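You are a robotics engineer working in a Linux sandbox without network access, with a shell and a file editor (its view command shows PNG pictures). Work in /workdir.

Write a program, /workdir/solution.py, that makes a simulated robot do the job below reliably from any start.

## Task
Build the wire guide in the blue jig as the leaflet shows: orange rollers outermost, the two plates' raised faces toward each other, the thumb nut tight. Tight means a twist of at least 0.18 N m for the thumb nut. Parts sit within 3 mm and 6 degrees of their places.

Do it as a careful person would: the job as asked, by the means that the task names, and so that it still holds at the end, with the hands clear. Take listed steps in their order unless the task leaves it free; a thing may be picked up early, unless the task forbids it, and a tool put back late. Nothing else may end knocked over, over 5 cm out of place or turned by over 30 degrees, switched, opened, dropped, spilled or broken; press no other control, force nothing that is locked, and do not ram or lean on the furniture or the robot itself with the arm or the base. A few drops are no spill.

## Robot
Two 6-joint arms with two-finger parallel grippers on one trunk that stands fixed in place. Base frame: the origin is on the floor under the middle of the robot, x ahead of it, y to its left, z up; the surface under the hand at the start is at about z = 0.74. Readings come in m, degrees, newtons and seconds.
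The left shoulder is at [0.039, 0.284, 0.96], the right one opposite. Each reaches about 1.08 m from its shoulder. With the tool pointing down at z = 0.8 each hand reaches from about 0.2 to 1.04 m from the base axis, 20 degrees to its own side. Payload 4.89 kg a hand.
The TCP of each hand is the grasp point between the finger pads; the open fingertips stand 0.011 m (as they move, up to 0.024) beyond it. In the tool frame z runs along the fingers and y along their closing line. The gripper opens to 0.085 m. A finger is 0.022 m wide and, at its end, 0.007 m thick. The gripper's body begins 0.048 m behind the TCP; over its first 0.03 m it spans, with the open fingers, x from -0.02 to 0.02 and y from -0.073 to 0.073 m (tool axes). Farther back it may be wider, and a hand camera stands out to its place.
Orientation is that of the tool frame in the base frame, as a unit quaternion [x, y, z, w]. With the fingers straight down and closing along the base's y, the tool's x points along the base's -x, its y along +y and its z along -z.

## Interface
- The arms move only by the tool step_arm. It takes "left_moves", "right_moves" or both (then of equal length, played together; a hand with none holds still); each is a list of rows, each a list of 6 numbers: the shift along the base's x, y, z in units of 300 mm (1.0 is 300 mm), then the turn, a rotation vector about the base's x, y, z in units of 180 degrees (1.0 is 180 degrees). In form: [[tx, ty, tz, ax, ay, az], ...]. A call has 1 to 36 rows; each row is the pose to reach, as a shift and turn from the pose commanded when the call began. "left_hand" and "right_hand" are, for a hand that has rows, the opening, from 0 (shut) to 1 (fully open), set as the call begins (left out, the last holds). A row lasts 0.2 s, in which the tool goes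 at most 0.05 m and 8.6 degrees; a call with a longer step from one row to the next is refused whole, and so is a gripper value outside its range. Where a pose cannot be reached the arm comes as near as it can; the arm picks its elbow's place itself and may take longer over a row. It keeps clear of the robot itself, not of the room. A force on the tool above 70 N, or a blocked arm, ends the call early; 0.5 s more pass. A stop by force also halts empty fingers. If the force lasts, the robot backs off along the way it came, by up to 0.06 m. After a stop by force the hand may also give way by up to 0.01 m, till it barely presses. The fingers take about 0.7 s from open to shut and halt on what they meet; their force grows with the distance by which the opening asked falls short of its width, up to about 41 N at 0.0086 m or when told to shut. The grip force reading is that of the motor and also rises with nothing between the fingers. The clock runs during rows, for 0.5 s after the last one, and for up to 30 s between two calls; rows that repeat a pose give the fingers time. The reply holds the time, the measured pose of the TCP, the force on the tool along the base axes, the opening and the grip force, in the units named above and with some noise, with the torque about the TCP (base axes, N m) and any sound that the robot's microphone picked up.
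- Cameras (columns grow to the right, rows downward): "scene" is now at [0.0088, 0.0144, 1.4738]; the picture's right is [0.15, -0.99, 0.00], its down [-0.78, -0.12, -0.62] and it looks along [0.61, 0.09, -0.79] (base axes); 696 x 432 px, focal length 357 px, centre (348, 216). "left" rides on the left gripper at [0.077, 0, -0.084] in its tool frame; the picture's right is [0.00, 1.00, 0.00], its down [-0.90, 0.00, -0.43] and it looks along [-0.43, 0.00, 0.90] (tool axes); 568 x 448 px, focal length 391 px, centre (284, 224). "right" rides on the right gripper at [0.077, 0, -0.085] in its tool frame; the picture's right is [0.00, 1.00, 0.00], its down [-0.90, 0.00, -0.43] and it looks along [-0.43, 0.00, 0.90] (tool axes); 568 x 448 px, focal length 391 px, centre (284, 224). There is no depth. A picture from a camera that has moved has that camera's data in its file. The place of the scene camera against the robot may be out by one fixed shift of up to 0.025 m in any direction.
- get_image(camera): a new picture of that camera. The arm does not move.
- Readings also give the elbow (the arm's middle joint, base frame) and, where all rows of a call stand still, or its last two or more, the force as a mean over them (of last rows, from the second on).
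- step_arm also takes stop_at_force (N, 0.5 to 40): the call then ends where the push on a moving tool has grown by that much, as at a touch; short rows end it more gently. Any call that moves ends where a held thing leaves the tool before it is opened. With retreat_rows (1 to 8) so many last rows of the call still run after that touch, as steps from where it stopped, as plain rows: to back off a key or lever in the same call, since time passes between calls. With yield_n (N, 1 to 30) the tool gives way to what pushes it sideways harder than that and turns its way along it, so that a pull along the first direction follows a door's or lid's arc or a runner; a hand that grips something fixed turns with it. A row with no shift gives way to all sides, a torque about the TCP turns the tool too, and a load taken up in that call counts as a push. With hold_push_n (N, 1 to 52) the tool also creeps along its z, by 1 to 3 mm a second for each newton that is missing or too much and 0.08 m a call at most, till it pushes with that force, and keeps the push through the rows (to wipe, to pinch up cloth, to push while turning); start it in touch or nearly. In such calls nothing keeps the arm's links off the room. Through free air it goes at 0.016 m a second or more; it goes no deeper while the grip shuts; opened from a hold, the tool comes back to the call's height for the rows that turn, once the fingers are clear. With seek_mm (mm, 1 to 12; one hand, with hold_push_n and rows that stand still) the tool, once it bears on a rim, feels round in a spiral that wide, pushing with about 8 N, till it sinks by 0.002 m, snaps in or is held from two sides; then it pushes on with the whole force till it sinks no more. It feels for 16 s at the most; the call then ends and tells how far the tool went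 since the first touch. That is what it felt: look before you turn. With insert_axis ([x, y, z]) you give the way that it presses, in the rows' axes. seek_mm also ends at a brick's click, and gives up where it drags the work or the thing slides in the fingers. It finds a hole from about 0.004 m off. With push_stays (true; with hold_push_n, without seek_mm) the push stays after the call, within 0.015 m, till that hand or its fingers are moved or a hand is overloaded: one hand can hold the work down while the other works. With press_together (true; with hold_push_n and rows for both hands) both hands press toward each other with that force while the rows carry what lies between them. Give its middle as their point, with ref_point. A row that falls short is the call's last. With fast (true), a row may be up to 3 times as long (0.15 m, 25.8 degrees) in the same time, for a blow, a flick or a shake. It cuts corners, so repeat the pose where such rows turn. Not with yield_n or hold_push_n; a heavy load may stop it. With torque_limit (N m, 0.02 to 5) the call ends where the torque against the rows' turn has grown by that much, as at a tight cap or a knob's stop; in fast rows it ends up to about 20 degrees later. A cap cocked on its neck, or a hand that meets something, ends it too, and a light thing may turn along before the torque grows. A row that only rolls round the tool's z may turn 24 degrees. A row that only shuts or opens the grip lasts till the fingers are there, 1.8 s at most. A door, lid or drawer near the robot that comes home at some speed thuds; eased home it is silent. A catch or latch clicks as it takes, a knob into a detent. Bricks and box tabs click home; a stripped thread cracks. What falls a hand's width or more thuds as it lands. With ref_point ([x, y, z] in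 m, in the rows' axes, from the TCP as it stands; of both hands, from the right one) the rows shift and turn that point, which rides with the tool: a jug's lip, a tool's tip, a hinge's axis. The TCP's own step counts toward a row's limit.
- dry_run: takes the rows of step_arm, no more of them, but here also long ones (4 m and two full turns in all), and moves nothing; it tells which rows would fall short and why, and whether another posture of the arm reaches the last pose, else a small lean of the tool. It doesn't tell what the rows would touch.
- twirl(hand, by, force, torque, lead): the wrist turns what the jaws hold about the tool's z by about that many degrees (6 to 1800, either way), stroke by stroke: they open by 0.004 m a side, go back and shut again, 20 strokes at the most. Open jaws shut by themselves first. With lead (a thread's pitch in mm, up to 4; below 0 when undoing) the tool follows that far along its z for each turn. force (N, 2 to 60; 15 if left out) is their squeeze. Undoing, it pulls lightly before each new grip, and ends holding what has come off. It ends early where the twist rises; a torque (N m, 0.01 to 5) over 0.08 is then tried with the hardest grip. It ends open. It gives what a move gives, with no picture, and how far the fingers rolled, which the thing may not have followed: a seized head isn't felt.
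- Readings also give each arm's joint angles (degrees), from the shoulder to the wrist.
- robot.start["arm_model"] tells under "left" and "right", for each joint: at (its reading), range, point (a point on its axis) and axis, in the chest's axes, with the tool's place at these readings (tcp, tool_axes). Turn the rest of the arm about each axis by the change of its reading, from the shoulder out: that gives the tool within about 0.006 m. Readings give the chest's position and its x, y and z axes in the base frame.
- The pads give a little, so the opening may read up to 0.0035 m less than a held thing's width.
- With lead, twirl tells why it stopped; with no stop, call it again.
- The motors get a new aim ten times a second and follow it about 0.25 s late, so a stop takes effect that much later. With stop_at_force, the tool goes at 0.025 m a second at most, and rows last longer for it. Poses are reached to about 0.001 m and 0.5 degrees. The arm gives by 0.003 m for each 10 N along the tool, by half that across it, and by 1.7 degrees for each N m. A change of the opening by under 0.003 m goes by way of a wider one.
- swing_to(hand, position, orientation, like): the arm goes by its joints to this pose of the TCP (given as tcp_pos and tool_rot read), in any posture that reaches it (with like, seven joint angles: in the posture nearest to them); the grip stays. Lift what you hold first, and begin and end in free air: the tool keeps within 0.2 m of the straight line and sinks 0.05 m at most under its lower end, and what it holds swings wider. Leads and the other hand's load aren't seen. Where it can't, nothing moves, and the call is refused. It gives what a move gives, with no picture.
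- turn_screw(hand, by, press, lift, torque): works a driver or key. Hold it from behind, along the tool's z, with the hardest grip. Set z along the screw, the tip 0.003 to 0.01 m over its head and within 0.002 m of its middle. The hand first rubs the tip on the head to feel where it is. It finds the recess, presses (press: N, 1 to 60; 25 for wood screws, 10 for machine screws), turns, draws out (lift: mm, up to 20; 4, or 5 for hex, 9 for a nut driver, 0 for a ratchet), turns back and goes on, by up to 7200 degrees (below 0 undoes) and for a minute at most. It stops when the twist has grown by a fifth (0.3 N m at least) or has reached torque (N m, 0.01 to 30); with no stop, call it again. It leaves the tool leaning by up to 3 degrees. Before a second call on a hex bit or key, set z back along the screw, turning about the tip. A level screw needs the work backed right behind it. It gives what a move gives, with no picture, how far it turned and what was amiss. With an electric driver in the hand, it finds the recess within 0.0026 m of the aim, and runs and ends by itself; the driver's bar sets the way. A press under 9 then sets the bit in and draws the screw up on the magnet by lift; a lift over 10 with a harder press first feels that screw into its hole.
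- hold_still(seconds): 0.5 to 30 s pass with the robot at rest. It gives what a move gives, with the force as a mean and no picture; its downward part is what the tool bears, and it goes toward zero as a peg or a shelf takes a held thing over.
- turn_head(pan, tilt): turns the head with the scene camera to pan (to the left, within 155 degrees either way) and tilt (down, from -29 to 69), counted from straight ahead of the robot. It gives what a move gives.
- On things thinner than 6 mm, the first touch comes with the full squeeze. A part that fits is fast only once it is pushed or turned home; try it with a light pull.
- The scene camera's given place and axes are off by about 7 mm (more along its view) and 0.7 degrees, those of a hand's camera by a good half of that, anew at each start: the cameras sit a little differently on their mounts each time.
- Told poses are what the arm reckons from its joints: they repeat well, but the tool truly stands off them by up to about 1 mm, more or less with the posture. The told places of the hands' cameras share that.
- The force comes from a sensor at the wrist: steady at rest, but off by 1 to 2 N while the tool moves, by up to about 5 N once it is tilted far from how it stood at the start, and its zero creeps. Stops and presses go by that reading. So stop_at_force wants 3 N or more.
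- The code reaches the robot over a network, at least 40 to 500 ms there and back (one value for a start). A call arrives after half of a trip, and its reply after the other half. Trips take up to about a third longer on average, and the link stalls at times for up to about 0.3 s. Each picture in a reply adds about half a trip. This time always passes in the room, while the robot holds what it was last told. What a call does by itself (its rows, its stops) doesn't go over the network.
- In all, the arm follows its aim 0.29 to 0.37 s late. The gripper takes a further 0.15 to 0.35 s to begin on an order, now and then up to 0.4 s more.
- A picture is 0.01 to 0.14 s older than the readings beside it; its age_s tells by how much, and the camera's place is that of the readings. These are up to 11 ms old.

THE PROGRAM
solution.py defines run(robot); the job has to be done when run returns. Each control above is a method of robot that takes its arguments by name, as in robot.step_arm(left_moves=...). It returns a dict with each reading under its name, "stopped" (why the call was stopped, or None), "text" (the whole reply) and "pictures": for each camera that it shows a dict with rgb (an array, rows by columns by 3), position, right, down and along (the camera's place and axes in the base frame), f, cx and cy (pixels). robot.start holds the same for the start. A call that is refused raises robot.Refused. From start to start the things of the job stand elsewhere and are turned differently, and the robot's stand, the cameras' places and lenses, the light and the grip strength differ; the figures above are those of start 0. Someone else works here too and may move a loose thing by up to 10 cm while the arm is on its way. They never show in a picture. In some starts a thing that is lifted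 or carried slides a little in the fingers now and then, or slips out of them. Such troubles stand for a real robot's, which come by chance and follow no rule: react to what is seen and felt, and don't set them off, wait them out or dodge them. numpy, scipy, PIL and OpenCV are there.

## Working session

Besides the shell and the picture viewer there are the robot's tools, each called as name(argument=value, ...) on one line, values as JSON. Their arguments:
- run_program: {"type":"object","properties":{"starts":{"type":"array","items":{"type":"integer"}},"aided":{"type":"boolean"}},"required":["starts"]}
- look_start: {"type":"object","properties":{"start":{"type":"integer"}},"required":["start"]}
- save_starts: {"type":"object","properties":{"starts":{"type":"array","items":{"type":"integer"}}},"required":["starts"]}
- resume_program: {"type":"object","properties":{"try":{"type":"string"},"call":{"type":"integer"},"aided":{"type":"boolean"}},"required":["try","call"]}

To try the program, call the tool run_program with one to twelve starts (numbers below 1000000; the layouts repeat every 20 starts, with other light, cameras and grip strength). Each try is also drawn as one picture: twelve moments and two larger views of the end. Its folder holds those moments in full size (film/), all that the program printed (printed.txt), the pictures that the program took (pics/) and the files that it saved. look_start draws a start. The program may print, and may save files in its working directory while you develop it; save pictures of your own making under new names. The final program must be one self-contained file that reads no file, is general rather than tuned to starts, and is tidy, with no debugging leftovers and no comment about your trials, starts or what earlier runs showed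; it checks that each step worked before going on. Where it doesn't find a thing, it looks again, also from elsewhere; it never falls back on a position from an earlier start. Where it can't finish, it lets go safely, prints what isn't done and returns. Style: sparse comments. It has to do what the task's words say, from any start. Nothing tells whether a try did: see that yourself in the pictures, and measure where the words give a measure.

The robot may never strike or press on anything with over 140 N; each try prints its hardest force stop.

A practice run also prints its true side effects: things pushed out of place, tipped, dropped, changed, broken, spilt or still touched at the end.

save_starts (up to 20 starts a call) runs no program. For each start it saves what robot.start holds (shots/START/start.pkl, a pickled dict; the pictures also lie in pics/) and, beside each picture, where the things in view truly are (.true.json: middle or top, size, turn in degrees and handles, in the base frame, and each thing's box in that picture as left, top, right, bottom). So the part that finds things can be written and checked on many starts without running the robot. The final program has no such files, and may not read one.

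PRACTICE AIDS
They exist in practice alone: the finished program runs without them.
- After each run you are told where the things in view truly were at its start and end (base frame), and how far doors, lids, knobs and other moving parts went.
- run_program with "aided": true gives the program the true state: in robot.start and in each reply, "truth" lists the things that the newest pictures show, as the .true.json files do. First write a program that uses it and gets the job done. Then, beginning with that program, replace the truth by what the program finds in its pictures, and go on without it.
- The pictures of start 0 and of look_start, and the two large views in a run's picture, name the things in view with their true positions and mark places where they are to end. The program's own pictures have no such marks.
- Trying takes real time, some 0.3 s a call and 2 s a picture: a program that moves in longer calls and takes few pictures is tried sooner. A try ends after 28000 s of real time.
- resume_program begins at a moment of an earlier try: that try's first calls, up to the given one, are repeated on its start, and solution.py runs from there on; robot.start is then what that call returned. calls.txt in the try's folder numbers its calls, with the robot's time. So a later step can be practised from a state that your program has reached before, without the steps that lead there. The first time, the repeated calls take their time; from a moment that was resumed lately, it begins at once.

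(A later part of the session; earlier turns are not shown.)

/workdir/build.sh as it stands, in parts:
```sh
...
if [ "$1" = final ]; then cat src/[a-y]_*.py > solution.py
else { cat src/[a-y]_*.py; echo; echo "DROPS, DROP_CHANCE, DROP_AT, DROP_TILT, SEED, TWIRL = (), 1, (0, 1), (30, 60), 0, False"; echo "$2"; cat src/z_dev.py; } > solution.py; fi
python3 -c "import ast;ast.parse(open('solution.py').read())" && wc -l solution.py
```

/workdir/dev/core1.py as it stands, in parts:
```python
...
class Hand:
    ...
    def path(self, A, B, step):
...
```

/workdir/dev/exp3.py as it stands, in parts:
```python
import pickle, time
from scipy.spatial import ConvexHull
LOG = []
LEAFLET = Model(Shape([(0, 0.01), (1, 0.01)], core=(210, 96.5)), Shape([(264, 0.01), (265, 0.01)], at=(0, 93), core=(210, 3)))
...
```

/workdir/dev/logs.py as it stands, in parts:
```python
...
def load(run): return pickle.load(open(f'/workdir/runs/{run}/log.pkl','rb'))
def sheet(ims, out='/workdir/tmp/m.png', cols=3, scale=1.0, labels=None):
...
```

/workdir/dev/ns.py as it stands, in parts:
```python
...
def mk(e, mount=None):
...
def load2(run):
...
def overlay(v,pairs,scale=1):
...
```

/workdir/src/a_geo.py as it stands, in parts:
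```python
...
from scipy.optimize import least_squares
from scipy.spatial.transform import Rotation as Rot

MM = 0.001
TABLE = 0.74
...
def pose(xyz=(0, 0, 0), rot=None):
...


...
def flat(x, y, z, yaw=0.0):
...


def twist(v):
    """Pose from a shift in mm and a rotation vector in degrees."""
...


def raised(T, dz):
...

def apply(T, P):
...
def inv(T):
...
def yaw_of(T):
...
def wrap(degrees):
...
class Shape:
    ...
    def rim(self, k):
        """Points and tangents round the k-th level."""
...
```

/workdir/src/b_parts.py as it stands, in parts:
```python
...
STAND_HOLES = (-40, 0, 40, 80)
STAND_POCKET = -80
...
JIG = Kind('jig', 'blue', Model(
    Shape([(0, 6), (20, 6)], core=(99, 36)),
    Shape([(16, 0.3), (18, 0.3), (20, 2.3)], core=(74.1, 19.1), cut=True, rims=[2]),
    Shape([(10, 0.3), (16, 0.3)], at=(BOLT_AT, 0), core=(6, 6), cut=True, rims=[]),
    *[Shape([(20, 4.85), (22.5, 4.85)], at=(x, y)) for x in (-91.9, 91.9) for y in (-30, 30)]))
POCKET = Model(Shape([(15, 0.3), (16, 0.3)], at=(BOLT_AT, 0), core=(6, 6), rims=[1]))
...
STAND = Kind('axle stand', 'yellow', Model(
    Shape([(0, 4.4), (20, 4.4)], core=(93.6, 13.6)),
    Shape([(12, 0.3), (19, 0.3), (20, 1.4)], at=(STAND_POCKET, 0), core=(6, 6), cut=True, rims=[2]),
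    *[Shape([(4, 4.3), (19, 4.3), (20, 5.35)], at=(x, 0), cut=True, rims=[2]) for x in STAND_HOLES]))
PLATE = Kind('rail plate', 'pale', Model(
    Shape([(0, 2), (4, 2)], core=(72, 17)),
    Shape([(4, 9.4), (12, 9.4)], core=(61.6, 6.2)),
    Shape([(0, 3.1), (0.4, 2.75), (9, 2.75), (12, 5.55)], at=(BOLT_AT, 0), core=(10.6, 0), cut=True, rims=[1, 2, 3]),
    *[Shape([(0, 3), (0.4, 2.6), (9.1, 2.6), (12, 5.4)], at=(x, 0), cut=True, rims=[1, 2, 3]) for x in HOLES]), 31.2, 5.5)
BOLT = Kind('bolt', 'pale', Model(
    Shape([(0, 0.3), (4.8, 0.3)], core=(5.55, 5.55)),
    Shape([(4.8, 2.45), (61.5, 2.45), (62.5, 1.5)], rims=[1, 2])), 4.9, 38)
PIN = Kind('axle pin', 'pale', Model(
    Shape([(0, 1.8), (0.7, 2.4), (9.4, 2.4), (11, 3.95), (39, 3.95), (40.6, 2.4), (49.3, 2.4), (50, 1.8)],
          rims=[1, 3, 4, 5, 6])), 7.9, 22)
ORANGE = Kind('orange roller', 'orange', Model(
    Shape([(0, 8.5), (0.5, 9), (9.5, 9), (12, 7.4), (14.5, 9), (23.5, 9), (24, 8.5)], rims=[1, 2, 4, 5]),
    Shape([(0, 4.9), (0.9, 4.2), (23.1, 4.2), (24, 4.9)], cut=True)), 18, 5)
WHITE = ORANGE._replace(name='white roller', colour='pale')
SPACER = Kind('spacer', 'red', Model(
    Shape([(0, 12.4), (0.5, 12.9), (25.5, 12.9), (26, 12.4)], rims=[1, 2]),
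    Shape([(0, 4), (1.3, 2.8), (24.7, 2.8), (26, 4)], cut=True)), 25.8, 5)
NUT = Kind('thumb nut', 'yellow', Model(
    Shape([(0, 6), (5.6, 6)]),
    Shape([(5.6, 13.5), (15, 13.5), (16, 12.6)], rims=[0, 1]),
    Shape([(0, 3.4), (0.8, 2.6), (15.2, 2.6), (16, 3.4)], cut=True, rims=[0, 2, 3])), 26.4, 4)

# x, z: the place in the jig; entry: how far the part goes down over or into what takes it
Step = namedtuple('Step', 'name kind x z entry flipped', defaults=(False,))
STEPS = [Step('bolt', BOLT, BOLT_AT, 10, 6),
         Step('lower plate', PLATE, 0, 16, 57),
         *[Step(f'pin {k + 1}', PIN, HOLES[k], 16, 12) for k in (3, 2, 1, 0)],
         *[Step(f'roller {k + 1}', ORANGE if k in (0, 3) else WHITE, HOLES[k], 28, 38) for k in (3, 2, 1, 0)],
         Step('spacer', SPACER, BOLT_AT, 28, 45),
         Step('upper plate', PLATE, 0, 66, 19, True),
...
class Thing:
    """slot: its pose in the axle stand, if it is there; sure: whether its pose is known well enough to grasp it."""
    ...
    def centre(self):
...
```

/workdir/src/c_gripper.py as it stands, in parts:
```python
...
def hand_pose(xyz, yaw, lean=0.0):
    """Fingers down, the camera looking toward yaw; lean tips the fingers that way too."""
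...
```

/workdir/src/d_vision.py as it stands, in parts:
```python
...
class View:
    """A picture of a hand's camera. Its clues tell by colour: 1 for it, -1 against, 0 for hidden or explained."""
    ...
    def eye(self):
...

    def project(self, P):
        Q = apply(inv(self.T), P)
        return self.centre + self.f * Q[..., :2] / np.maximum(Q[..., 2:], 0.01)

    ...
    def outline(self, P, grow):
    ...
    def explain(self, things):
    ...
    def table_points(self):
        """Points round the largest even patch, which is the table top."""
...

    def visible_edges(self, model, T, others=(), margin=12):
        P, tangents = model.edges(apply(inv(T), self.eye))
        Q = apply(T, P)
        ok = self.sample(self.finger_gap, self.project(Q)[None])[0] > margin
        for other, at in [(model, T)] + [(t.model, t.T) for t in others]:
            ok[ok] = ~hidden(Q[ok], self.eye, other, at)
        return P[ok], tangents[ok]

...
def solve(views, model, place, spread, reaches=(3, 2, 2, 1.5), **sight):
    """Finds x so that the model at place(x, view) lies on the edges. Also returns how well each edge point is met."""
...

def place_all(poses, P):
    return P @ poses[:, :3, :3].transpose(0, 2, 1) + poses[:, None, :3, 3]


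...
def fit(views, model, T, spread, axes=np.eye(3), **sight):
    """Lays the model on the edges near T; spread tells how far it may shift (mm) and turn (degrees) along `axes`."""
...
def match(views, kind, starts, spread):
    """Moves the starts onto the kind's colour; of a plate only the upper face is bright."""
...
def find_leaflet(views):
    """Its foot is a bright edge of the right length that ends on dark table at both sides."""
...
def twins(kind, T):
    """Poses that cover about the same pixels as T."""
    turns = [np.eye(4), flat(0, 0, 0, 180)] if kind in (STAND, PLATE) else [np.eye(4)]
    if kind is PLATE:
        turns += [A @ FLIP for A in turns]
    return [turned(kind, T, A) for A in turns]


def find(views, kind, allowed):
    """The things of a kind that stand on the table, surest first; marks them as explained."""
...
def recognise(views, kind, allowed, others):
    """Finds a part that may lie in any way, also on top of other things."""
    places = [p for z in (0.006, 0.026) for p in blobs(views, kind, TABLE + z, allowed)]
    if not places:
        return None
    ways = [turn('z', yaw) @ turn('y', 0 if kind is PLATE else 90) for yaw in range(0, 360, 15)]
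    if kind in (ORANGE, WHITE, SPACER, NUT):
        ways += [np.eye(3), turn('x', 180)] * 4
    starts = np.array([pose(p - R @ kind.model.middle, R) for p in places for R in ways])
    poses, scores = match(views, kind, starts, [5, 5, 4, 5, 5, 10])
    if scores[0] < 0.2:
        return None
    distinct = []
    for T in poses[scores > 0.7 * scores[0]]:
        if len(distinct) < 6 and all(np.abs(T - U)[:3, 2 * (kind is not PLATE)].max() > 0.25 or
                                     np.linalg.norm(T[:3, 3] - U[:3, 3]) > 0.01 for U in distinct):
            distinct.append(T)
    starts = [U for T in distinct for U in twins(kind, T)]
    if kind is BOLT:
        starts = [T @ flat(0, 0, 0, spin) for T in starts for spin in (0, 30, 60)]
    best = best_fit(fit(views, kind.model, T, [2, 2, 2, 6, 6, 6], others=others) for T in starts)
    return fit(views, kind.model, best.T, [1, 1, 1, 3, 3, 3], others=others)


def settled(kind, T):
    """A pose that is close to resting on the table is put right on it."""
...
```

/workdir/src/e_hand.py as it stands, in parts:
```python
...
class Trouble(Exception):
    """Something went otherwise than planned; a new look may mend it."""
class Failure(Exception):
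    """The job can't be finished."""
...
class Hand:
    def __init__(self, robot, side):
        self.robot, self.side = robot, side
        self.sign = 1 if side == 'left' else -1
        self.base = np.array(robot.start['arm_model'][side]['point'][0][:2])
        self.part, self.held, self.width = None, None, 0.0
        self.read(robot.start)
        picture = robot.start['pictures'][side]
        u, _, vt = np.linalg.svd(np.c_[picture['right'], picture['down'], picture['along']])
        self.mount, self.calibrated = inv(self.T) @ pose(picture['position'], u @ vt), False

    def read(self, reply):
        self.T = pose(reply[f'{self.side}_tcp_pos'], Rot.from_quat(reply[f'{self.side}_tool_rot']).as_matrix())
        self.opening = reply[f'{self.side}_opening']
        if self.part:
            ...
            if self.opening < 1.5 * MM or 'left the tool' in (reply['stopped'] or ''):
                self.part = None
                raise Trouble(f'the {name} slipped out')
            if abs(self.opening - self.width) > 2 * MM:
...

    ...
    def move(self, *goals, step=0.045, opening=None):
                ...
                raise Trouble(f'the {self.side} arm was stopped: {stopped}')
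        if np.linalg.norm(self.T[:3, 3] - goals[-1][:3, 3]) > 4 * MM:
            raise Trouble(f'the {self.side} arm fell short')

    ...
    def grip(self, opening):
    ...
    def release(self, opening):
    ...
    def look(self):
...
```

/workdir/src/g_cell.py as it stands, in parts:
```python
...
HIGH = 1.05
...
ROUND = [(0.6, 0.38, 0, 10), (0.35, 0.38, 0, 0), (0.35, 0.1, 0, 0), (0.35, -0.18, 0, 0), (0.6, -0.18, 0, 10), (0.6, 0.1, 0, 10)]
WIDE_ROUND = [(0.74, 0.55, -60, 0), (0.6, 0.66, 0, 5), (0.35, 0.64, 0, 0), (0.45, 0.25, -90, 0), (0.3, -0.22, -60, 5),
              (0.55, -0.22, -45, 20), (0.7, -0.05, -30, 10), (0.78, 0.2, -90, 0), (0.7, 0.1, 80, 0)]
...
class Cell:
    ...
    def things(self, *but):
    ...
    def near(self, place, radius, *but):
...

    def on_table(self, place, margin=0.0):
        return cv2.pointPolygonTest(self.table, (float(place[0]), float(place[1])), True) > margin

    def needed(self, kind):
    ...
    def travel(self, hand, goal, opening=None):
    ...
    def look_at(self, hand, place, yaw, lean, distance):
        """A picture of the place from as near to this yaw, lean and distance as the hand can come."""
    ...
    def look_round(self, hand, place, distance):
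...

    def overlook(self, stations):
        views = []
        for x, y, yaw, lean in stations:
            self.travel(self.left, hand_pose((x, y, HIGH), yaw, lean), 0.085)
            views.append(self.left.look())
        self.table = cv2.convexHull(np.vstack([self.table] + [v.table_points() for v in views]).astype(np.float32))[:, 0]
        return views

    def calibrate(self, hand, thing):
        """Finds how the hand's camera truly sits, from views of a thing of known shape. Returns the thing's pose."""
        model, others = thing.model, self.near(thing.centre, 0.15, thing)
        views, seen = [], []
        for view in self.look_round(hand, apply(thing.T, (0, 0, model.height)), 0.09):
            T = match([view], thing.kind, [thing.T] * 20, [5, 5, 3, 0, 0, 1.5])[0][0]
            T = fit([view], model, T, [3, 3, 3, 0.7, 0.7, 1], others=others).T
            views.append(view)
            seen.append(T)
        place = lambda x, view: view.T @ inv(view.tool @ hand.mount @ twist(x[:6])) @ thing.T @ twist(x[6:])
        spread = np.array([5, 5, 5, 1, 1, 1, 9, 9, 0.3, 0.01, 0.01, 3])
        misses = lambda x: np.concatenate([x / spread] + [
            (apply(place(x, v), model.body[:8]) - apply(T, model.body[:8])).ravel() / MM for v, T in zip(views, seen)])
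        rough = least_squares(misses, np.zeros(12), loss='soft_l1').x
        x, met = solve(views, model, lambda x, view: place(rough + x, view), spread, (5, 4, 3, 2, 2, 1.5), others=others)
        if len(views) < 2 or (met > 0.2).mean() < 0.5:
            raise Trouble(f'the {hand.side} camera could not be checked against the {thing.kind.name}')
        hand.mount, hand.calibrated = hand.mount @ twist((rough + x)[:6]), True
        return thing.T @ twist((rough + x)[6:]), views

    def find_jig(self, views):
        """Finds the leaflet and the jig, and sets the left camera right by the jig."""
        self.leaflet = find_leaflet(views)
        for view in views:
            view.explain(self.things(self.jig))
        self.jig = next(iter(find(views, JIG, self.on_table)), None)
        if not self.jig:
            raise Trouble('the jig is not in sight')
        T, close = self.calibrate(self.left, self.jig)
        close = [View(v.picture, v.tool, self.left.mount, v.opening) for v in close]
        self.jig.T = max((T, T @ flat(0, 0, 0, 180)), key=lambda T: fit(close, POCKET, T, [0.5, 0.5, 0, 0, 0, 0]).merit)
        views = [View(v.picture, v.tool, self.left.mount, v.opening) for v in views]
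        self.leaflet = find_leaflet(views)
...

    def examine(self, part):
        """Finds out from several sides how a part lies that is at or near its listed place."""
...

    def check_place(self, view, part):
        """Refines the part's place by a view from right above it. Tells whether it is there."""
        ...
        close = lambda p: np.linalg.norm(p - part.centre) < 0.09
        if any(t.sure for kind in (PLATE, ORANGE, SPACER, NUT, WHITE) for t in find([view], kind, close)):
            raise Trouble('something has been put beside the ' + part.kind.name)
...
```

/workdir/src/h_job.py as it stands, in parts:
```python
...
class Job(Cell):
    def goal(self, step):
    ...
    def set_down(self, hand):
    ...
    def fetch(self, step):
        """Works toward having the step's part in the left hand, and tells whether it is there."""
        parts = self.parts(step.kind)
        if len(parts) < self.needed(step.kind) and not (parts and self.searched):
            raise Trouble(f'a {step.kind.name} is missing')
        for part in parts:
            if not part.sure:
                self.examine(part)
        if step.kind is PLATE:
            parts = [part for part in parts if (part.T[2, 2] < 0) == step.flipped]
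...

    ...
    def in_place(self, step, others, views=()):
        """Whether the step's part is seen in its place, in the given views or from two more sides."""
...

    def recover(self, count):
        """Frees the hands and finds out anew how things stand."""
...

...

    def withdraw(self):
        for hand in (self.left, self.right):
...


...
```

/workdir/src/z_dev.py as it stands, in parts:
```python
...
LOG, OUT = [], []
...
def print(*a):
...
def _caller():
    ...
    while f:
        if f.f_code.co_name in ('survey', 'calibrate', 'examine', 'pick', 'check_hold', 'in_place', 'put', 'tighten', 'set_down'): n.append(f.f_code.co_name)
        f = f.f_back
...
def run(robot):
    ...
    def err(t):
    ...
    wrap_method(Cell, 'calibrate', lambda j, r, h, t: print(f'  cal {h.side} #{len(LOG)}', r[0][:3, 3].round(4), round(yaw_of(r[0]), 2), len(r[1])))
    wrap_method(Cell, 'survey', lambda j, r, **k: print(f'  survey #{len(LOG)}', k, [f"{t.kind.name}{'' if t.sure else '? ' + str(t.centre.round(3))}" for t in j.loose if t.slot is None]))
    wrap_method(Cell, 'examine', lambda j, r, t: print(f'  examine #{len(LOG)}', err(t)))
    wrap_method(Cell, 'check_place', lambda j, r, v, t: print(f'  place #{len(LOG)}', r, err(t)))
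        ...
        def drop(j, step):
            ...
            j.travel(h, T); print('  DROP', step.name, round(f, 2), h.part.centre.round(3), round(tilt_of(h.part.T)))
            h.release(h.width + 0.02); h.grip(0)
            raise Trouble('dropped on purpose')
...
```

```bash
cd /workdir; cat > dev/mkcal.py <<'E'
exec(open('/workdir/dev/ns.py').read())
out={}
for r in sorted(os.listdir('runs')):
    if r<'007' or not os.path.exists(f'runs/{r}/log.pkl'): continue
    L=load2(r)
    sv=[e for e in L if e['tag']=='survey'][:6]; cal=[e for e in L if e['tag'] in('cal','calibrate')][:4]
    if not cal: continue
    mount=sv[0]['mount']
    views=[mk(e,mount) for e in sv]
    leaf=find_leaflet(views)
    for v in views: v.explain([leaf])
    table=cv2.convexHull(np.vstack([v.table_points() for v in views]).astype(np.float32))[:,0]
    jig=find(views,JIG,lambda p:cv2.pointPolygonTest(table,(float(p[0]),float(p[1])),True)>0)[0]
    later=[e for e in L if 'find' in e['tag'] and e['side']=='left']
    out[r]=dict(mount=mount,cal=cal,jig=jig.T,good=later[0]['mount'] if later else None)
    print(r,jig.T[:3,3].round(4),round(yaw_of(jig.T),1),None if not later else ((inv(mount)@later[0]['mount'])[:3,3]*1000).round(1))
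pickle.dump(out,open('tmp/cal.pkl','wb'))
E
python3 dev/mkcal.py
```

```text
007_start1 [0.6545 0.0798 0.74  ] 89.9 [-0.7  5.3  4.2]
008_start2 [0.7092 0.1826 0.74  ] 89.8 [-2.3 -0.4  3.1]
008_start3 [0.6076 0.2269 0.74  ] 89.8 [ 1.7  5.2 -3.4]
008_start5 [0.6137 0.0756 0.74  ] 90.1 [ 4.8 -1.9  1.8]
009_start10 [0.7098 0.1832 0.74  ] 90.3 [-1.8  0.6 -3.9]
009_start11 [0.609  0.1802 0.74  ] 89.6 [-4.1  0.5 -2.6]
009_start12 [0.6114 0.1296 0.74  ] 90.8 [ 0.2 -0.6  5.9]
009_start13 [0.6085 0.2287 0.74  ] 90.2 [ 1.9  0.9 -8.4]
009_start14 [0.7124 0.1794 0.74  ] 90.0 [-1.6 -0.5 -3.2]
009_start15 [0.7129 0.1306 0.74  ] 90.1 [-0.7  0.9 -3.7]
009_start17 [0.7537 0.071  0.74  ] 92.2 [ 3.4 -5.5 -4.9]
009_start4 [0.7538 0.1788 0.74  ] 89.9 [1.2 2.2 6.5]
009_start6 [0.6617 0.1737 0.74  ] 90.2 [ 2.3 -1.8 -0.3]
009_start7 [0.6079 0.2255 0.74  ] 90.2 [3.  0.6 7.8]
009_start8 [0.7123 0.2299 0.74  ] 90.0 [ 1.3 -5.1  5.5]
009_start9 [0.7627 0.2272 0.74  ] 90.1 [ 2.8 -0.4  1.4]
010_start17 [0.7586 0.0797 0.74  ] 89.9 None
010_start5 [0.6138 0.0752 0.74  ] 89.7 None
```

```bash
cd /workdir; cat > dev/t5.py <<'E'
exec(open('/workdir/dev/ns.py').read())
C=pickle.load(open('tmp/cal.pkl','rb'))
for r,c in C.items():
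    s=''; t0=time.time()
    for e in c['cal']:
        v=mk(e,c['mount'])
        T=match([v],JIG,[c['jig']]*20,[5,5,0,0,0,1.5])[0][0]
        toward=apply(T,JIG.model.middle)-v.eye
        fs=[fit([v],JIG.model,pose(toward/np.linalg.norm(toward)*d*MM)@T,[3,3,3,0.7,0.7,1]) for d in (-8,0,8)]
        s+=' | '+' '.join(f'{f.share:.2f}' for f in fs)
    print(r,s,round(time.time()-t0,1))
E
python3 dev/t5.py
```

```text
007_start1  | 0.48 0.18 0.25 | 0.90 0.72 0.38 | 0.48 0.45 0.23 | 0.39 0.40 0.40 1.0
008_start2  | 0.84 0.82 0.82 | 0.93 0.93 0.61 | 0.90 0.89 0.50 | 0.90 0.80 0.42 1.0
008_start3  | 0.81 0.89 0.89 | 0.82 0.93 0.93 | 0.50 0.50 0.61 | 0.92 0.52 0.43 1.0
008_start5  | 0.27 0.45 0.21 | 0.93 0.91 0.51 | 0.35 0.29 0.21 | 0.45 0.46 0.36 1.1
009_start10  | 0.51 0.86 0.81 | 0.38 0.92 0.90 | 0.86 0.86 0.61 | 0.50 0.50 0.53 1.0
009_start11  | 0.47 0.91 0.91 | 0.81 0.94 0.95 | 0.34 0.41 0.57 | 0.51 0.91 0.76 1.0
009_start12  | 0.58 0.49 0.46 | 0.91 0.89 0.41 | 0.90 0.56 0.39 | 0.89 0.60 0.40 1.0
009_start13  | 0.18 0.88 0.82 | 0.77 0.90 0.90 | 0.38 0.88 0.57 | 0.27 0.68 0.89 1.0
009_start14  | 0.51 0.91 0.92 | 0.14 0.22 0.21 | 0.72 0.88 0.49 | 0.59 0.64 0.67 1.1
009_start15  | 0.89 0.89 0.89 | 0.53 0.95 0.95 | 0.89 0.89 0.59 | 0.47 0.83 0.40 1.1
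009_start17  | 0.30 0.36 0.45 | 0.21 0.47 0.79 | 0.26 0.27 0.93 | 0.26 0.47 0.53 1.0
009_start4  | 0.35 0.28 0.29 | 0.49 0.76 0.33 | 0.92 0.92 0.38 | 0.46 0.46 0.38 1.0
009_start6  | 0.81 0.81 0.80 | 0.97 0.97 0.96 | 0.92 0.92 0.52 | 0.38 0.61 0.38 1.0
009_start7  | 0.40 0.26 0.29 | 0.82 0.36 0.22 | 0.32 0.29 0.21 | 0.38 0.43 0.26 1.1
009_start8  | 0.78 0.64 0.48 | 0.56 0.52 0.33 | 0.38 0.21 0.22 | 0.93 0.57 0.39 1.0
009_start9  | 0.76 0.75 0.75 | 0.94 0.75 0.54 | 0.88 0.88 0.43 | 0.90 0.43 0.38 1.1
010_start17  | 0.22 0.23 0.31 | 0.15 0.17 0.18 | 0.36 0.28 0.64 | 0.26 0.31 0.88 1.0
010_start5  | 0.91 0.91 0.74 | 0.89 0.89 0.81 | 0.91 0.71 0.38 | 0.47 0.47 0.38 1.1
```

```bash
cd /workdir; python3 - <<'E'
import re
p='src/a_geo.py'; s=open(p).read()
s=s.replace("from scipy.spatial.transform","from scipy.spatial import ConvexHull\nfrom scipy.spatial.transform"); open(p,'w').write(s)
p='src/d_vision.py'; s=open(p).read()
s=s.replace('''    def visible_edges(''','''    def corners(self, thing):
        """The outermost pixels of the patch of the thing's colour."""
        _, labels = cv2.connectedComponents((self.clues[thing.kind.colour] > 0).astype(np.uint8))
        overlap = np.bincount(labels[self.outline(thing.hull, 0) > 0], minlength=labels.max() + 1)
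        patch = np.argwhere((labels > 0) & (overlap[labels] > 200))[:, ::-1]
        return patch[ConvexHull(patch).vertices] if len(patch) else np.zeros((0, 2))

    def outside(self, pixels, P):
        """How far the pixels lie outside the outline of the points P."""
        sides = ConvexHull(self.project(P)).equations
        return (pixels @ sides[:, :2].T + sides[:, 2]).max(axis=1)

    def visible_edges(''')
s=s.replace('''def place_all(''','''def align_camera(views, mount, thing, others):
    """The camera's true mount and the thing's pose that agree best with all the views, and the share of edges met."""
    place = lambda x, view: view.T @ inv(view.tool @ mount @ twist(x[:6])) @ thing.T @ twist(x[6:])
    spread, block = np.array([5, 5, 5, 1, 1, 1, 9, 9, 0.3, 0.01, 0.01, 3]), thing.model.shapes[0]
    hull, corners = np.vstack([block.rim(k)[0] for k in block.rims]), [view.corners(thing) for view in views]
    misses = lambda x: np.concatenate([x / spread] + [v.outside(c, apply(place(x, v), hull)) for v, c in zip(views, corners)])
    rough = least_squares(misses, np.zeros(12), loss='soft_l1', x_scale=spread, ftol=1e-4).x
    x, met = solve(views, thing.model, lambda x, view: place(rough + x, view), spread, (5, 4, 3, 2, 2, 1.5), others=others)
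    return mount @ twist((rough + x)[:6]), thing.T @ twist((rough + x)[6:]), (met > 0.2).mean()


def place_all(''')
open(p,'w').write(s)
E
cat > dev/t5.py <<'E'
exec(open('/workdir/dev/ns.py').read())
C=pickle.load(open('tmp/cal.pkl','rb'))
for r,c in C.items():
    t0=time.time()
    vs=[mk(e,c['mount']) for e in c['cal']]
    m,T,sh=align_camera(vs,c['mount'],Thing(JIG,c['jig']),[])
    print(r,round(sh,2),T[:3,3].round(4),round(yaw_of(T),2),((inv(c['mount'])@m)[:3,3]*1000).round(1),None if c['good'] is None else ((inv(c['good'])@m)[:3,3]*1000).round(1),round(time.time()-t0,1))
E
python3 dev/t5.py
```

```text
007_start1 0.83 [0.6598 0.0799 0.7404] 90.14 [-0.7  5.3  4.3] [-0. -0.  0.] 0.5
008_start2 0.89 [0.71   0.1803 0.7407] 89.86 [-2.3 -0.4  3.1] [ 0. -0.  0.] 0.5
008_start3 0.88 [0.6102 0.2302 0.7402] 89.93 [ 1.7  5.2 -3.4] [ 0.  0. -0.] 0.4
008_start5 0.88 [0.6097 0.0798 0.7405] 90.11 [ 4.8 -1.9  1.9] [-0. -0.  0.] 0.5
009_start10 0.85 [0.7098 0.1804 0.7403] 90.24 [-1.8  0.6 -3.9] [-0. -0.  0.] 0.5
009_start11 0.84 [0.6099 0.1802 0.7378] 90.21 [-4.1  0.7 -2.8] [ 0.   0.1 -0.2] 0.5
009_start12 0.87 [0.6094 0.1301 0.7407] 89.95 [ 0.2 -0.5  5.9] [ 0.  0. -0.] 0.5
009_start13 0.87 [0.6103 0.23   0.7414] 90.16 [ 1.9  0.9 -8.5] [ 0.  0. -0.] 0.5
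009_start14 0.88 [0.7098 0.18   0.7399] 89.99 [-1.6 -0.5 -3.2] [-0.  0. -0.] 0.5
009_start15 0.91 [0.7101 0.1301 0.7403] 90.01 [-0.7  0.9 -3.7] [-0.  0. -0.] 0.5
009_start17 0.93 [0.76   0.0796 0.7398] 90.03 [  1.5  -0.2 -20.4] [ -2.4   5.6 -15.3] 0.5
009_start4 0.88 [0.7598 0.1801 0.7398] 90.04 [1.2 2.2 6.5] [-0. -0.  0.] 0.5
009_start6 0.89 [0.6606 0.1803 0.7406] 90.27 [ 2.3 -1.8 -0.3] [-0. -0.  0.] 0.5
009_start7 0.83 [0.61   0.2301 0.7409] 90.21 [3.  0.6 7.8] [ 0. -0.  0.] 0.5
009_start8 0.88 [0.7102 0.2301 0.7409] 89.58 [ 1.3 -5.   5.5] [ 0.  0. -0.] 0.5
009_start9 0.86 [0.7601 0.2301 0.7398] 89.82 [ 2.8 -0.3  1.4] [ 0.  0. -0.] 0.5
010_start17 0.93 [0.7601 0.0798 0.74  ] 90.36 [  1.2   0.3 -20.7] None 0.5
010_start5 0.91 [0.6098 0.0797 0.7394] 89.88 [ 5.5 -2.8  2.7] None 0.5
```

```bash
cd /workdir; cat > dev/t5.py <<'E'
exec(open('/workdir/dev/ns.py').read())
C=pickle.load(open('tmp/cal.pkl','rb'))
src=open('src/d_vision.py').read()
for z in ('0.3','0.03','0.003'):
    exec(src.replace('9, 9, 0.3, 0.01, 0.01, 3','9, 9, %s, 0.003, 0.003, 3'%z))
    R=[]
    for r,c in C.items():
        vs=[mk(e,c['mount']) for e in c['cal']]
        m,T,sh=align_camera(vs,c['mount'],Thing(JIG,c['jig']),[])
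        p=T[:3,3]*1000; R.append([(p[0]-10+25)%50-25,(p[1]-30+25)%50-25,p[2]-740,yaw_of(T)-90,sh])
    R=np.array(R); print(z,R.mean(0).round(2),R.std(0).round(2),abs(R).max(0).round(2),R[:,4].min())
E
python3 dev/t5.py
```

```text
0.3 [-0.02  0.04  0.18  0.04  0.88] [0.26 0.21 0.74 0.19 0.03] [0.63 0.43 2.15 0.42 0.93] 0.8318798449612403
0.03 [-0.03  0.01  0.01  0.06  0.87] [0.25 0.2  0.03 0.18 0.04] [0.62 0.4  0.05 0.36 0.93] 0.7226345083487941
0.003 [-0.03  0.01  0.    0.06  0.87] [0.25 0.2  0.   0.18 0.05] [0.62 0.39 0.   0.36 0.93] 0.7217068645640075
```

```bash
cd /workdir; sed -i 's/9, 9, 0.3, 0.01, 0.01, 3/9, 9, 0.05, 0.01, 0.01, 3/' src/d_vision.py; cat > dev/t6.py <<'E'
exec(open('/workdir/dev/ns.py').read())
C=pickle.load(open('tmp/cal.pkl','rb'))
for r in ('009_start11','009_start13','007_start1','009_start7'):
    c=C[r]; s=''
    for k in (0.97,0.985,1,1.015,1.03):
        vs=[mk(e,c['mount']) for e in c['cal']]
        for v in vs: v.f*=k
        m,T,sh=align_camera(vs,c['mount'],Thing(JIG,c['jig']),[])
        s+=f' {k}: {sh:.2f} z {(T[2,3]-0.74)*1000:.2f}'
    print(r,vs[0].f/k,s)
c=C['009_start11']; vs=[mk(e,c['mount']) for e in c['cal']]
m,T,sh=align_camera(vs,c['mount'],Thing(JIG,c['jig']),[])
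sheet([overlay(mk(e,m),[(JIG.model,T)]) for e in c['cal']],cols=2,scale=1.3)
E
python3 dev/t6.py
```

```text
009_start11 391.1  0.97: 0.73 z -0.12 0.985: 0.74 z -0.11 1: 0.73 z -0.09 1.015: 0.72 z -0.07 1.03: 0.69 z -0.08
009_start13 391.1  0.97: 0.79 z 0.18 0.985: 0.83 z 0.17 1: 0.85 z 0.14 1.015: 0.85 z 0.11 1.03: 0.83 z 0.09
007_start1 391.1  0.97: 0.82 z 0.09 0.985: 0.85 z 0.08 1: 0.84 z 0.06 1.015: 0.83 z 0.03 1.03: 0.80 z 0.01
009_start7 391.1  0.97: 0.79 z 0.11 0.985: 0.82 z 0.11 1: 0.84 z 0.10 1.015: 0.84 z 0.09 1.03: 0.81 z 0.07
```

View /workdir/tmp/m.png

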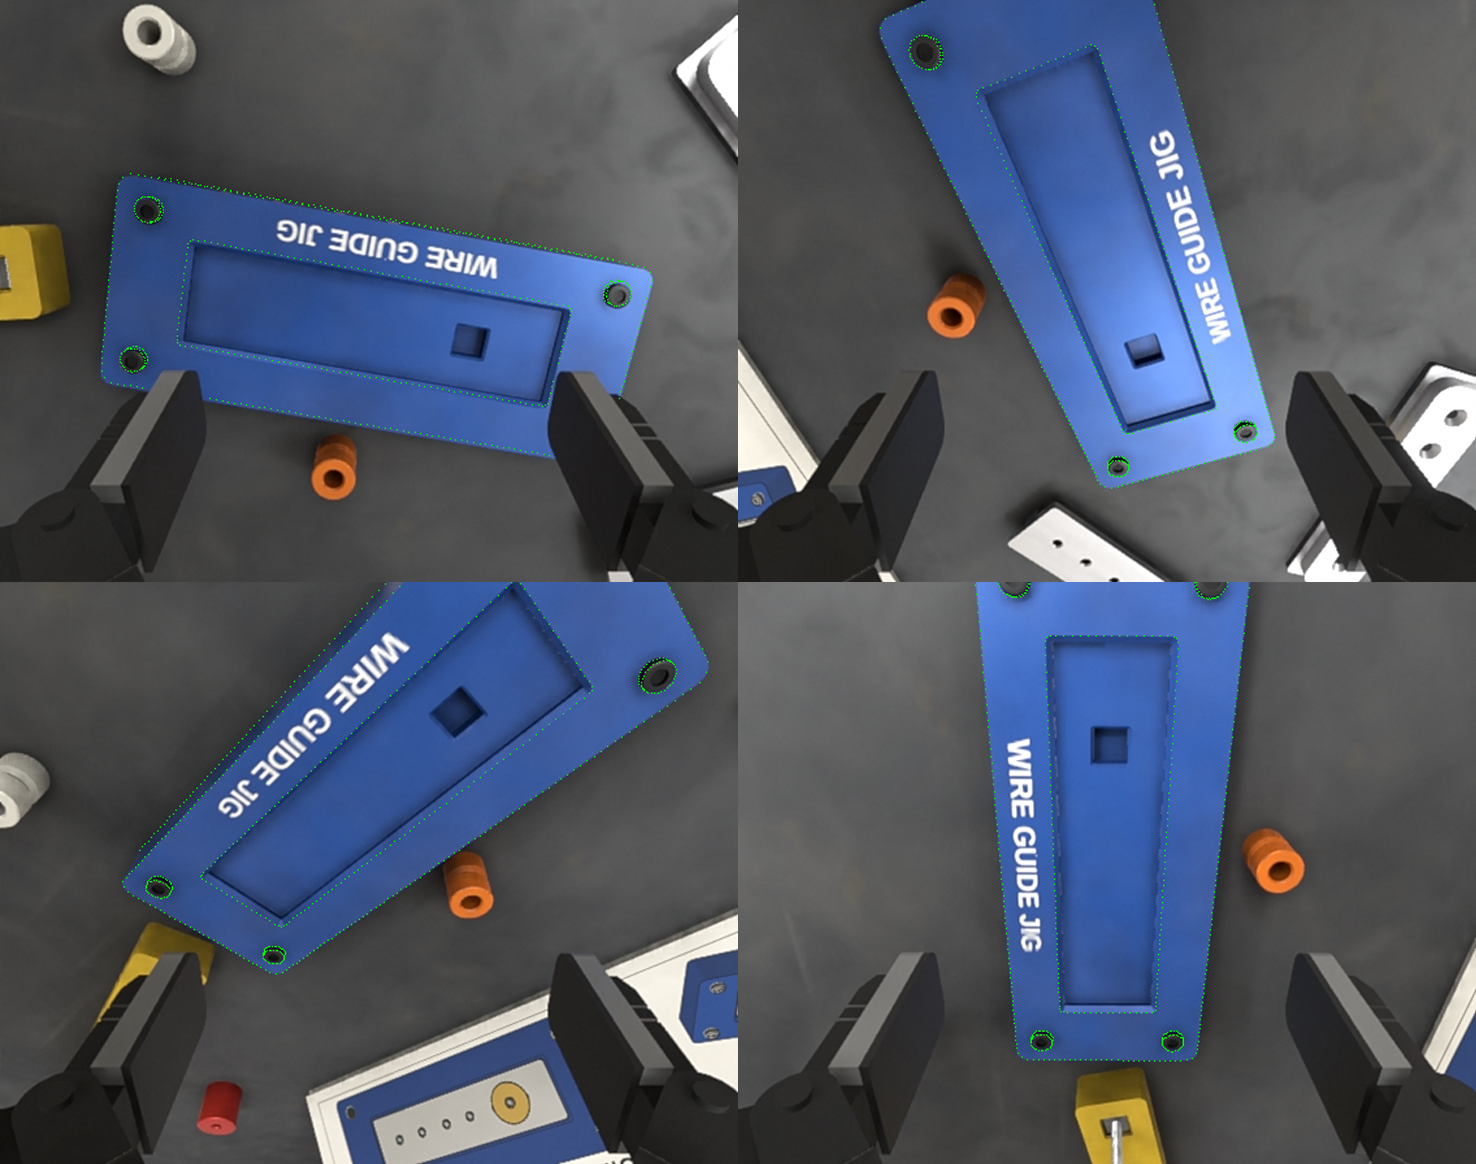

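```bash
cd /workdir; cat > dev/t7.py <<'E'
exec(open('/workdir/dev/ns.py').read())
L=load2('010_start17')
es=[e for e in L[21:36] if e['tag']=='survey']
ims=[]
for e in es:
    v=mk(e); P=v.table_points(); im=v.rgb.copy()
    cv2.polylines(im,[np.round(v.project(np.c_[P,np.full(len(P),TABLE)])).astype(np.int32)],True,(0,255,0),1)
    im[v.clues['pale']>0.3]=(0,255,255)
    ims.append(im); print(P.min(0).round(3),P.max(0).round(3))
sheet(ims,cols=5,scale=0.6)
E
python3 dev/t7.py
```

```text
[0.468 0.005] [1.173 0.73 ]
[0.519 0.301] [1.163 0.725]
[0.336 0.27 ] [0.864 0.726]
[ 0.2   -0.259] [0.761 0.358]
[ 0.328 -0.679] [ 0.805 -0.024]
[ 0.379 -0.667] [ 1.162 -0.062]
[ 0.533 -0.559] [1.163 0.184]
[ 0.413 -0.309] [1.011 0.309]
[ 0.379 -0.047] [1.038 0.643]
[ 0.543 -0.006] [1.16 0.73]
[0.335 0.012] [0.866 0.745]
[ 0.333 -0.267] [0.855 0.473]
[ 0.334 -0.549] [0.856 0.188]
[ 0.545 -0.564] [1.162 0.221]
[ 0.546 -0.328] [0.976 0.528]
```

View /workdir/tmp/m.png

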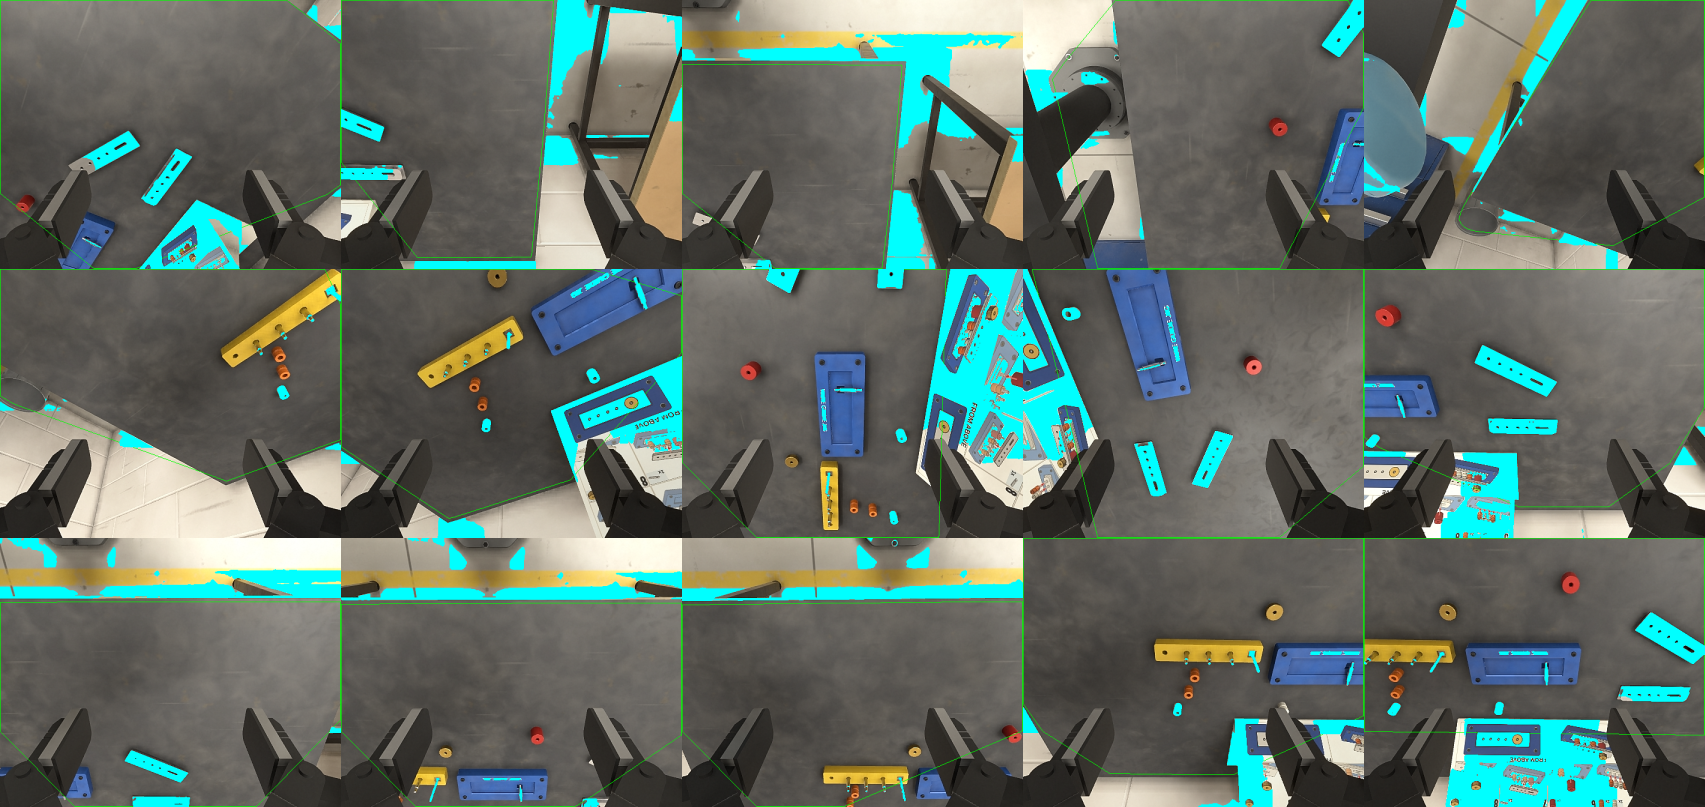

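```bash
cd /workdir; python3 - <<'E'
p='src/g_cell.py'; s=open(p).read()
a=s.index("    def overlook("); b=s.index("    def examine(")
s=s[:a]+'''    def overlook(self, stations):
        views = []
        for x, y, yaw, lean in stations:
            self.travel(self.left, hand_pose((x, y, HIGH), yaw, lean), 0.085)
            views.append(self.left.look())
        return views

    def calibrate(self, hand, thing):
        """Finds how the hand's camera truly sits, from views of a thing of known shape. Returns its pose and the views."""
        views = self.look_round(hand, apply(thing.T, (0, 0, thing.model.height)), 0.09)
        for view in views:
            view.explain([t for t in self.things(thing) if t.slot is None])
        if len(views) > 1:
            mount, T, share = align_camera(views, hand.mount, thing, self.near(thing.centre, 0.15, thing))
            if share > 0.55:
                hand.mount, hand.calibrated = mount, True
                return T, [view.remounted(mount) for view in views]
        raise Trouble(f'the {hand.side} camera could not be checked against the {thing.kind.name}')

    def find_jig(self, views):
        """Finds the leaflet and the jig, and sets the left camera right by the jig."""
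        self.leaflet = find_leaflet(views)
        for view in views:
            view.explain(self.things(self.jig))
        self.jig = next(iter(find(views, JIG, self.on_table)), None)
        if not self.jig:
            raise Trouble('the jig is not in sight')
        T, close = self.calibrate(self.left, self.jig)
        self.jig.T = max(twins(JIG, T), key=lambda T: fit(close, POCKET, T, [0.5, 0.5, 0, 0, 0, 0]).merit)
        views = [view.remounted(self.left.mount) for view in views]
        self.leaflet = find_leaflet(views)
        return views

    def find_stand(self, views):
        """Finds the axle stand, and sees from its side what it holds and so which end is which."""
        before, self.stand = self.stand, next((t for t in find(views, STAND, self.on_table) if t.sure), None)
        view = self.stand and self.look_at(self.left, self.stand.centre, wrap(2 * yaw_of(self.stand.T) + 180) / 2, 15, 0.13)
        if not view:
            self.stand = before
            raise Trouble('the axle stand is not in sight')
        options = []
        for T in twins(STAND, self.stand.T):
            found = fit([view], STAND.model, T, [2, 2, 0, 0, 0, 1])
            fits = [(fit([view], kind.model, found.T @ slot, [0.5, 0.5, 0.3, 1.5, 1.5, 0], others=[Thing(STAND, found.T)]), kind, slot)
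                    for kind, slot in SLOTS]
            parts = [Thing(kind, found.T @ slot, slot) for f, kind, slot in fits if f.share > 0.5]
            as_before = bool(before) and T[:3, 0] @ before.T[:3, 0] > 0.9
            options.append(((as_before, found.merit + sum(max(f.merit, 0) for f, _, _ in fits)), found.T, parts))
        _, self.stand.T, self.loose = max(options, key=lambda option: option[0])

    def survey(self, wide):
        """Looks over the whole table and lists the loose things anew."""
        views = self.overlook(ROUND)
        self.table = cv2.convexHull(np.vstack([view.table_points() for view in views]).astype(np.float32))[:, 0]
        views += self.overlook(WIDE_ROUND * wide)
        if not self.left.calibrated:
            views = self.find_jig(views)
        for view in views:
            view.explain(self.things(self.stand, *self.loose))
        self.find_stand(views)
        for view in views:
            view.explain([self.stand] + self.loose)
        for kind in STANDING:
            self.loose += find(views, kind, self.on_table)[:self.needed(kind)]
        return views

    def parts(self, kind):
        return [part for part in self.loose if part.kind is kind]

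    def lacks(self, kind):
        return len(self.parts(kind)) < self.needed(kind)

    def search(self, kind, views, lost_at):
        """Looks closely where a part was lost, and wherever the views show something like it."""
        places = [] if lost_at is None else [lost_at]
        for _ in range(3):
            if found := recognise(views, kind, self.on_table, []):
                places.append(apply(found.T, kind.model.middle))
                for view in views:
                    view.explain([Thing(kind, found.T)])
        for place in places:
            if self.lacks(kind) and (part := self.examine(kind, place)):
                self.loose.append(part)

'''+s[b:]
a=s.index("    def examine("); b=s.index("    def check_place(")
s=s[:a]+'''    def examine(self, kind, place):
        """Finds out from several sides how a part lies that is at or near the place. None if there is none."""
        for _ in range(2):
            views = self.look_round(self.left, place, 0.085)
            for view in views:
                view.explain(self.things())
            allowed = lambda p: self.on_table(p) and np.linalg.norm(p - place) < 0.14
            found = recognise(views, kind, allowed, self.near(place, 0.08))
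            if not found:
                break
            part = Thing(kind, settled(kind, found.T))
            if np.linalg.norm(part.centre - place) < 0.04:
                return part if found.share > 0.4 else None
            place = part.centre
        return None

    def make_sure(self, kind):
        for part in self.parts(kind):
            if not part.sure:
                self.loose.remove(part)
                self.loose += filter(None, [self.examine(kind, part.centre)])

    def move_stand(self, T):
        self.stand.T = T
        for part in self.loose:
            if part.slot is not None:
                part.T = T @ part.slot

'''+s[b:]
s=s.replace("def on_table(self, place, margin=0.0):","def on_table(self, place, margin=0.015):")
s=s.replace("for kind in (PLATE, ORANGE, SPACER, NUT, WHITE) for t in find([view], kind, close)","for kind in STANDING for t in find([view], kind, close)")
open(p,'w').write(s)

p='src/b_parts.py'; s=open(p).read()
s=s.replace("\n# x, z: the place in the jig;","""STANDING = (PLATE, ORANGE, SPACER, NUT, WHITE)
SLOTS = [(BOLT, flat(STAND_POCKET * MM, 0, 12 * MM))] + [(PIN, flat(x * MM, 0, 4 * MM)) for x in STAND_HOLES]

# x, z: the place in the jig;""")
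open(p,'w').write(s)

p='src/d_vision.py'; s=open(p).read()
s=s.replace('''    def project(self, P):''','''    def remounted(self, mount):
        return View(self.picture, self.tool, mount, self.opening)

    def project(self, P):''')
s=s.replace("if kind in (STAND, PLATE) else [np.eye(4)]","if kind in (JIG, STAND, PLATE) else [np.eye(4)]")
s=s.replace('''    if scores[0] < 0.2:
        return None
    distinct = []''','''    scores = scores * [allowed(apply(T, kind.model.middle)) for T in poses]
    if scores.max() < 0.2:
        return None
    distinct = []''').replace("poses[scores > 0.7 * scores[0]]","poses[scores > 0.7 * scores.max()]")
open(p,'w').write(s)

p='src/e_hand.py'; s=open(p).read()
s=s.replace("goals[-1][:3, 3]) > 4 * MM","goals[-1][:3, 3]) > 8 * MM")
s=s.replace("self.part, self.held, self.width = None, None, 0.0","self.part, self.held, self.width, self.lost = None, None, 0.0, None")
s=s.replace('''                self.part = None
                raise Trouble(f'the {name} slipped out')''','''                self.part, self.lost = None, self.part
                raise Trouble(f'the {name} slipped out')''')
open(p,'w').write(s)

p='src/h_job.py'; s=open(p).read()
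s=s.replace('''        parts = self.parts(step.kind)
        if len(parts) < self.needed(step.kind) and not (parts and self.searched):
            raise Trouble(f'a {step.kind.name} is missing')
        for part in parts:
            if not part.sure:
                self.examine(part)
''','''        self.make_sure(step.kind)
        if self.lacks(step.kind):
            raise Trouble(f'a {step.kind.name} is missing')
        parts = self.parts(step.kind)
''')
a=s.index("    def recover("); b=s.index("    def withdraw(")
s=s[:a]+'''    def take_stock(self, wide):
        """Frees the hands and finds out anew how things stand."""
        step, lost_at = STEPS[len(self.built)], None
        for hand in (self.left, self.right):
            if hand.part:
                self.set_down(hand)
            if hand.lost:
                lost_at, hand.lost = np.r_[hand.lost.centre[:2], TABLE + 0.015], None
        views = self.survey(wide)
        self.make_sure(step.kind)
        if self.lacks(step.kind) and step.kind is not NUT and self.in_place(step, self.built):
            self.built.append(Thing(step.kind, self.goal(step)))
        if self.lacks(step.kind):
            self.search(step.kind, views, lost_at)

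    def build(self):
        for hand in (self.left, self.right):
            hand.move(raised(hand.T, max(0.0, HIGH - hand.T[2, 3])))
        troubles, known = 0, False
        for _ in range(80):
            try:
                if not known:
                    self.take_stock(wide=troubles > 1)
                    known = True
                step = STEPS[len(self.built)]
                if self.fetch(step):
                    (self.tighten if step.kind is NUT else self.put)(step)
                    troubles = 0
            except Trouble as trouble:
                troubles, known = troubles + 1, False
                if troubles > 5:
                    raise Failure(trouble)
                print(f'Looking again: {trouble}.')
            if len(self.built) == len(STEPS):
                return
        raise Failure('too many tries')

'''+s[b:]
open(p,'w').write(s)

p='src/z_dev.py'; s=open(p).read()
s=s.replace("('survey', 'calibrate',","('survey', 'find_stand', 'calibrate',")
s=s.replace("lambda j, r, **k: print(f'  survey #{len(LOG)}', k, [f\"{t.kind.name}{'' if t.sure else '? ' + str(t.centre.round(3))}\" for t in j.loose if t.slot is None]))","lambda j, r, k: print(f'  survey #{len(LOG)}', k, [f\"{t.kind.name}{'' if t.sure else '? ' + str(t.centre.round(3))}\" if t.slot is None else round(t.slot[0, 3] / MM) for t in j.loose]))")
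s=s.replace("lambda j, r, t: print(f'  examine #{len(LOG)}', err(t)))","lambda j, r, k, p: print(f'  examine #{len(LOG)}', k.name, p.round(3), r and err(r)))")
s=s.replace("h.release(h.width + 0.02); h.grip(0)","h.lost = h.part; h.release(h.width + 0.02); h.grip(0)")
open(p,'w').write(s)
E
./build.sh dev ""
```

```text
1338 solution.py
```

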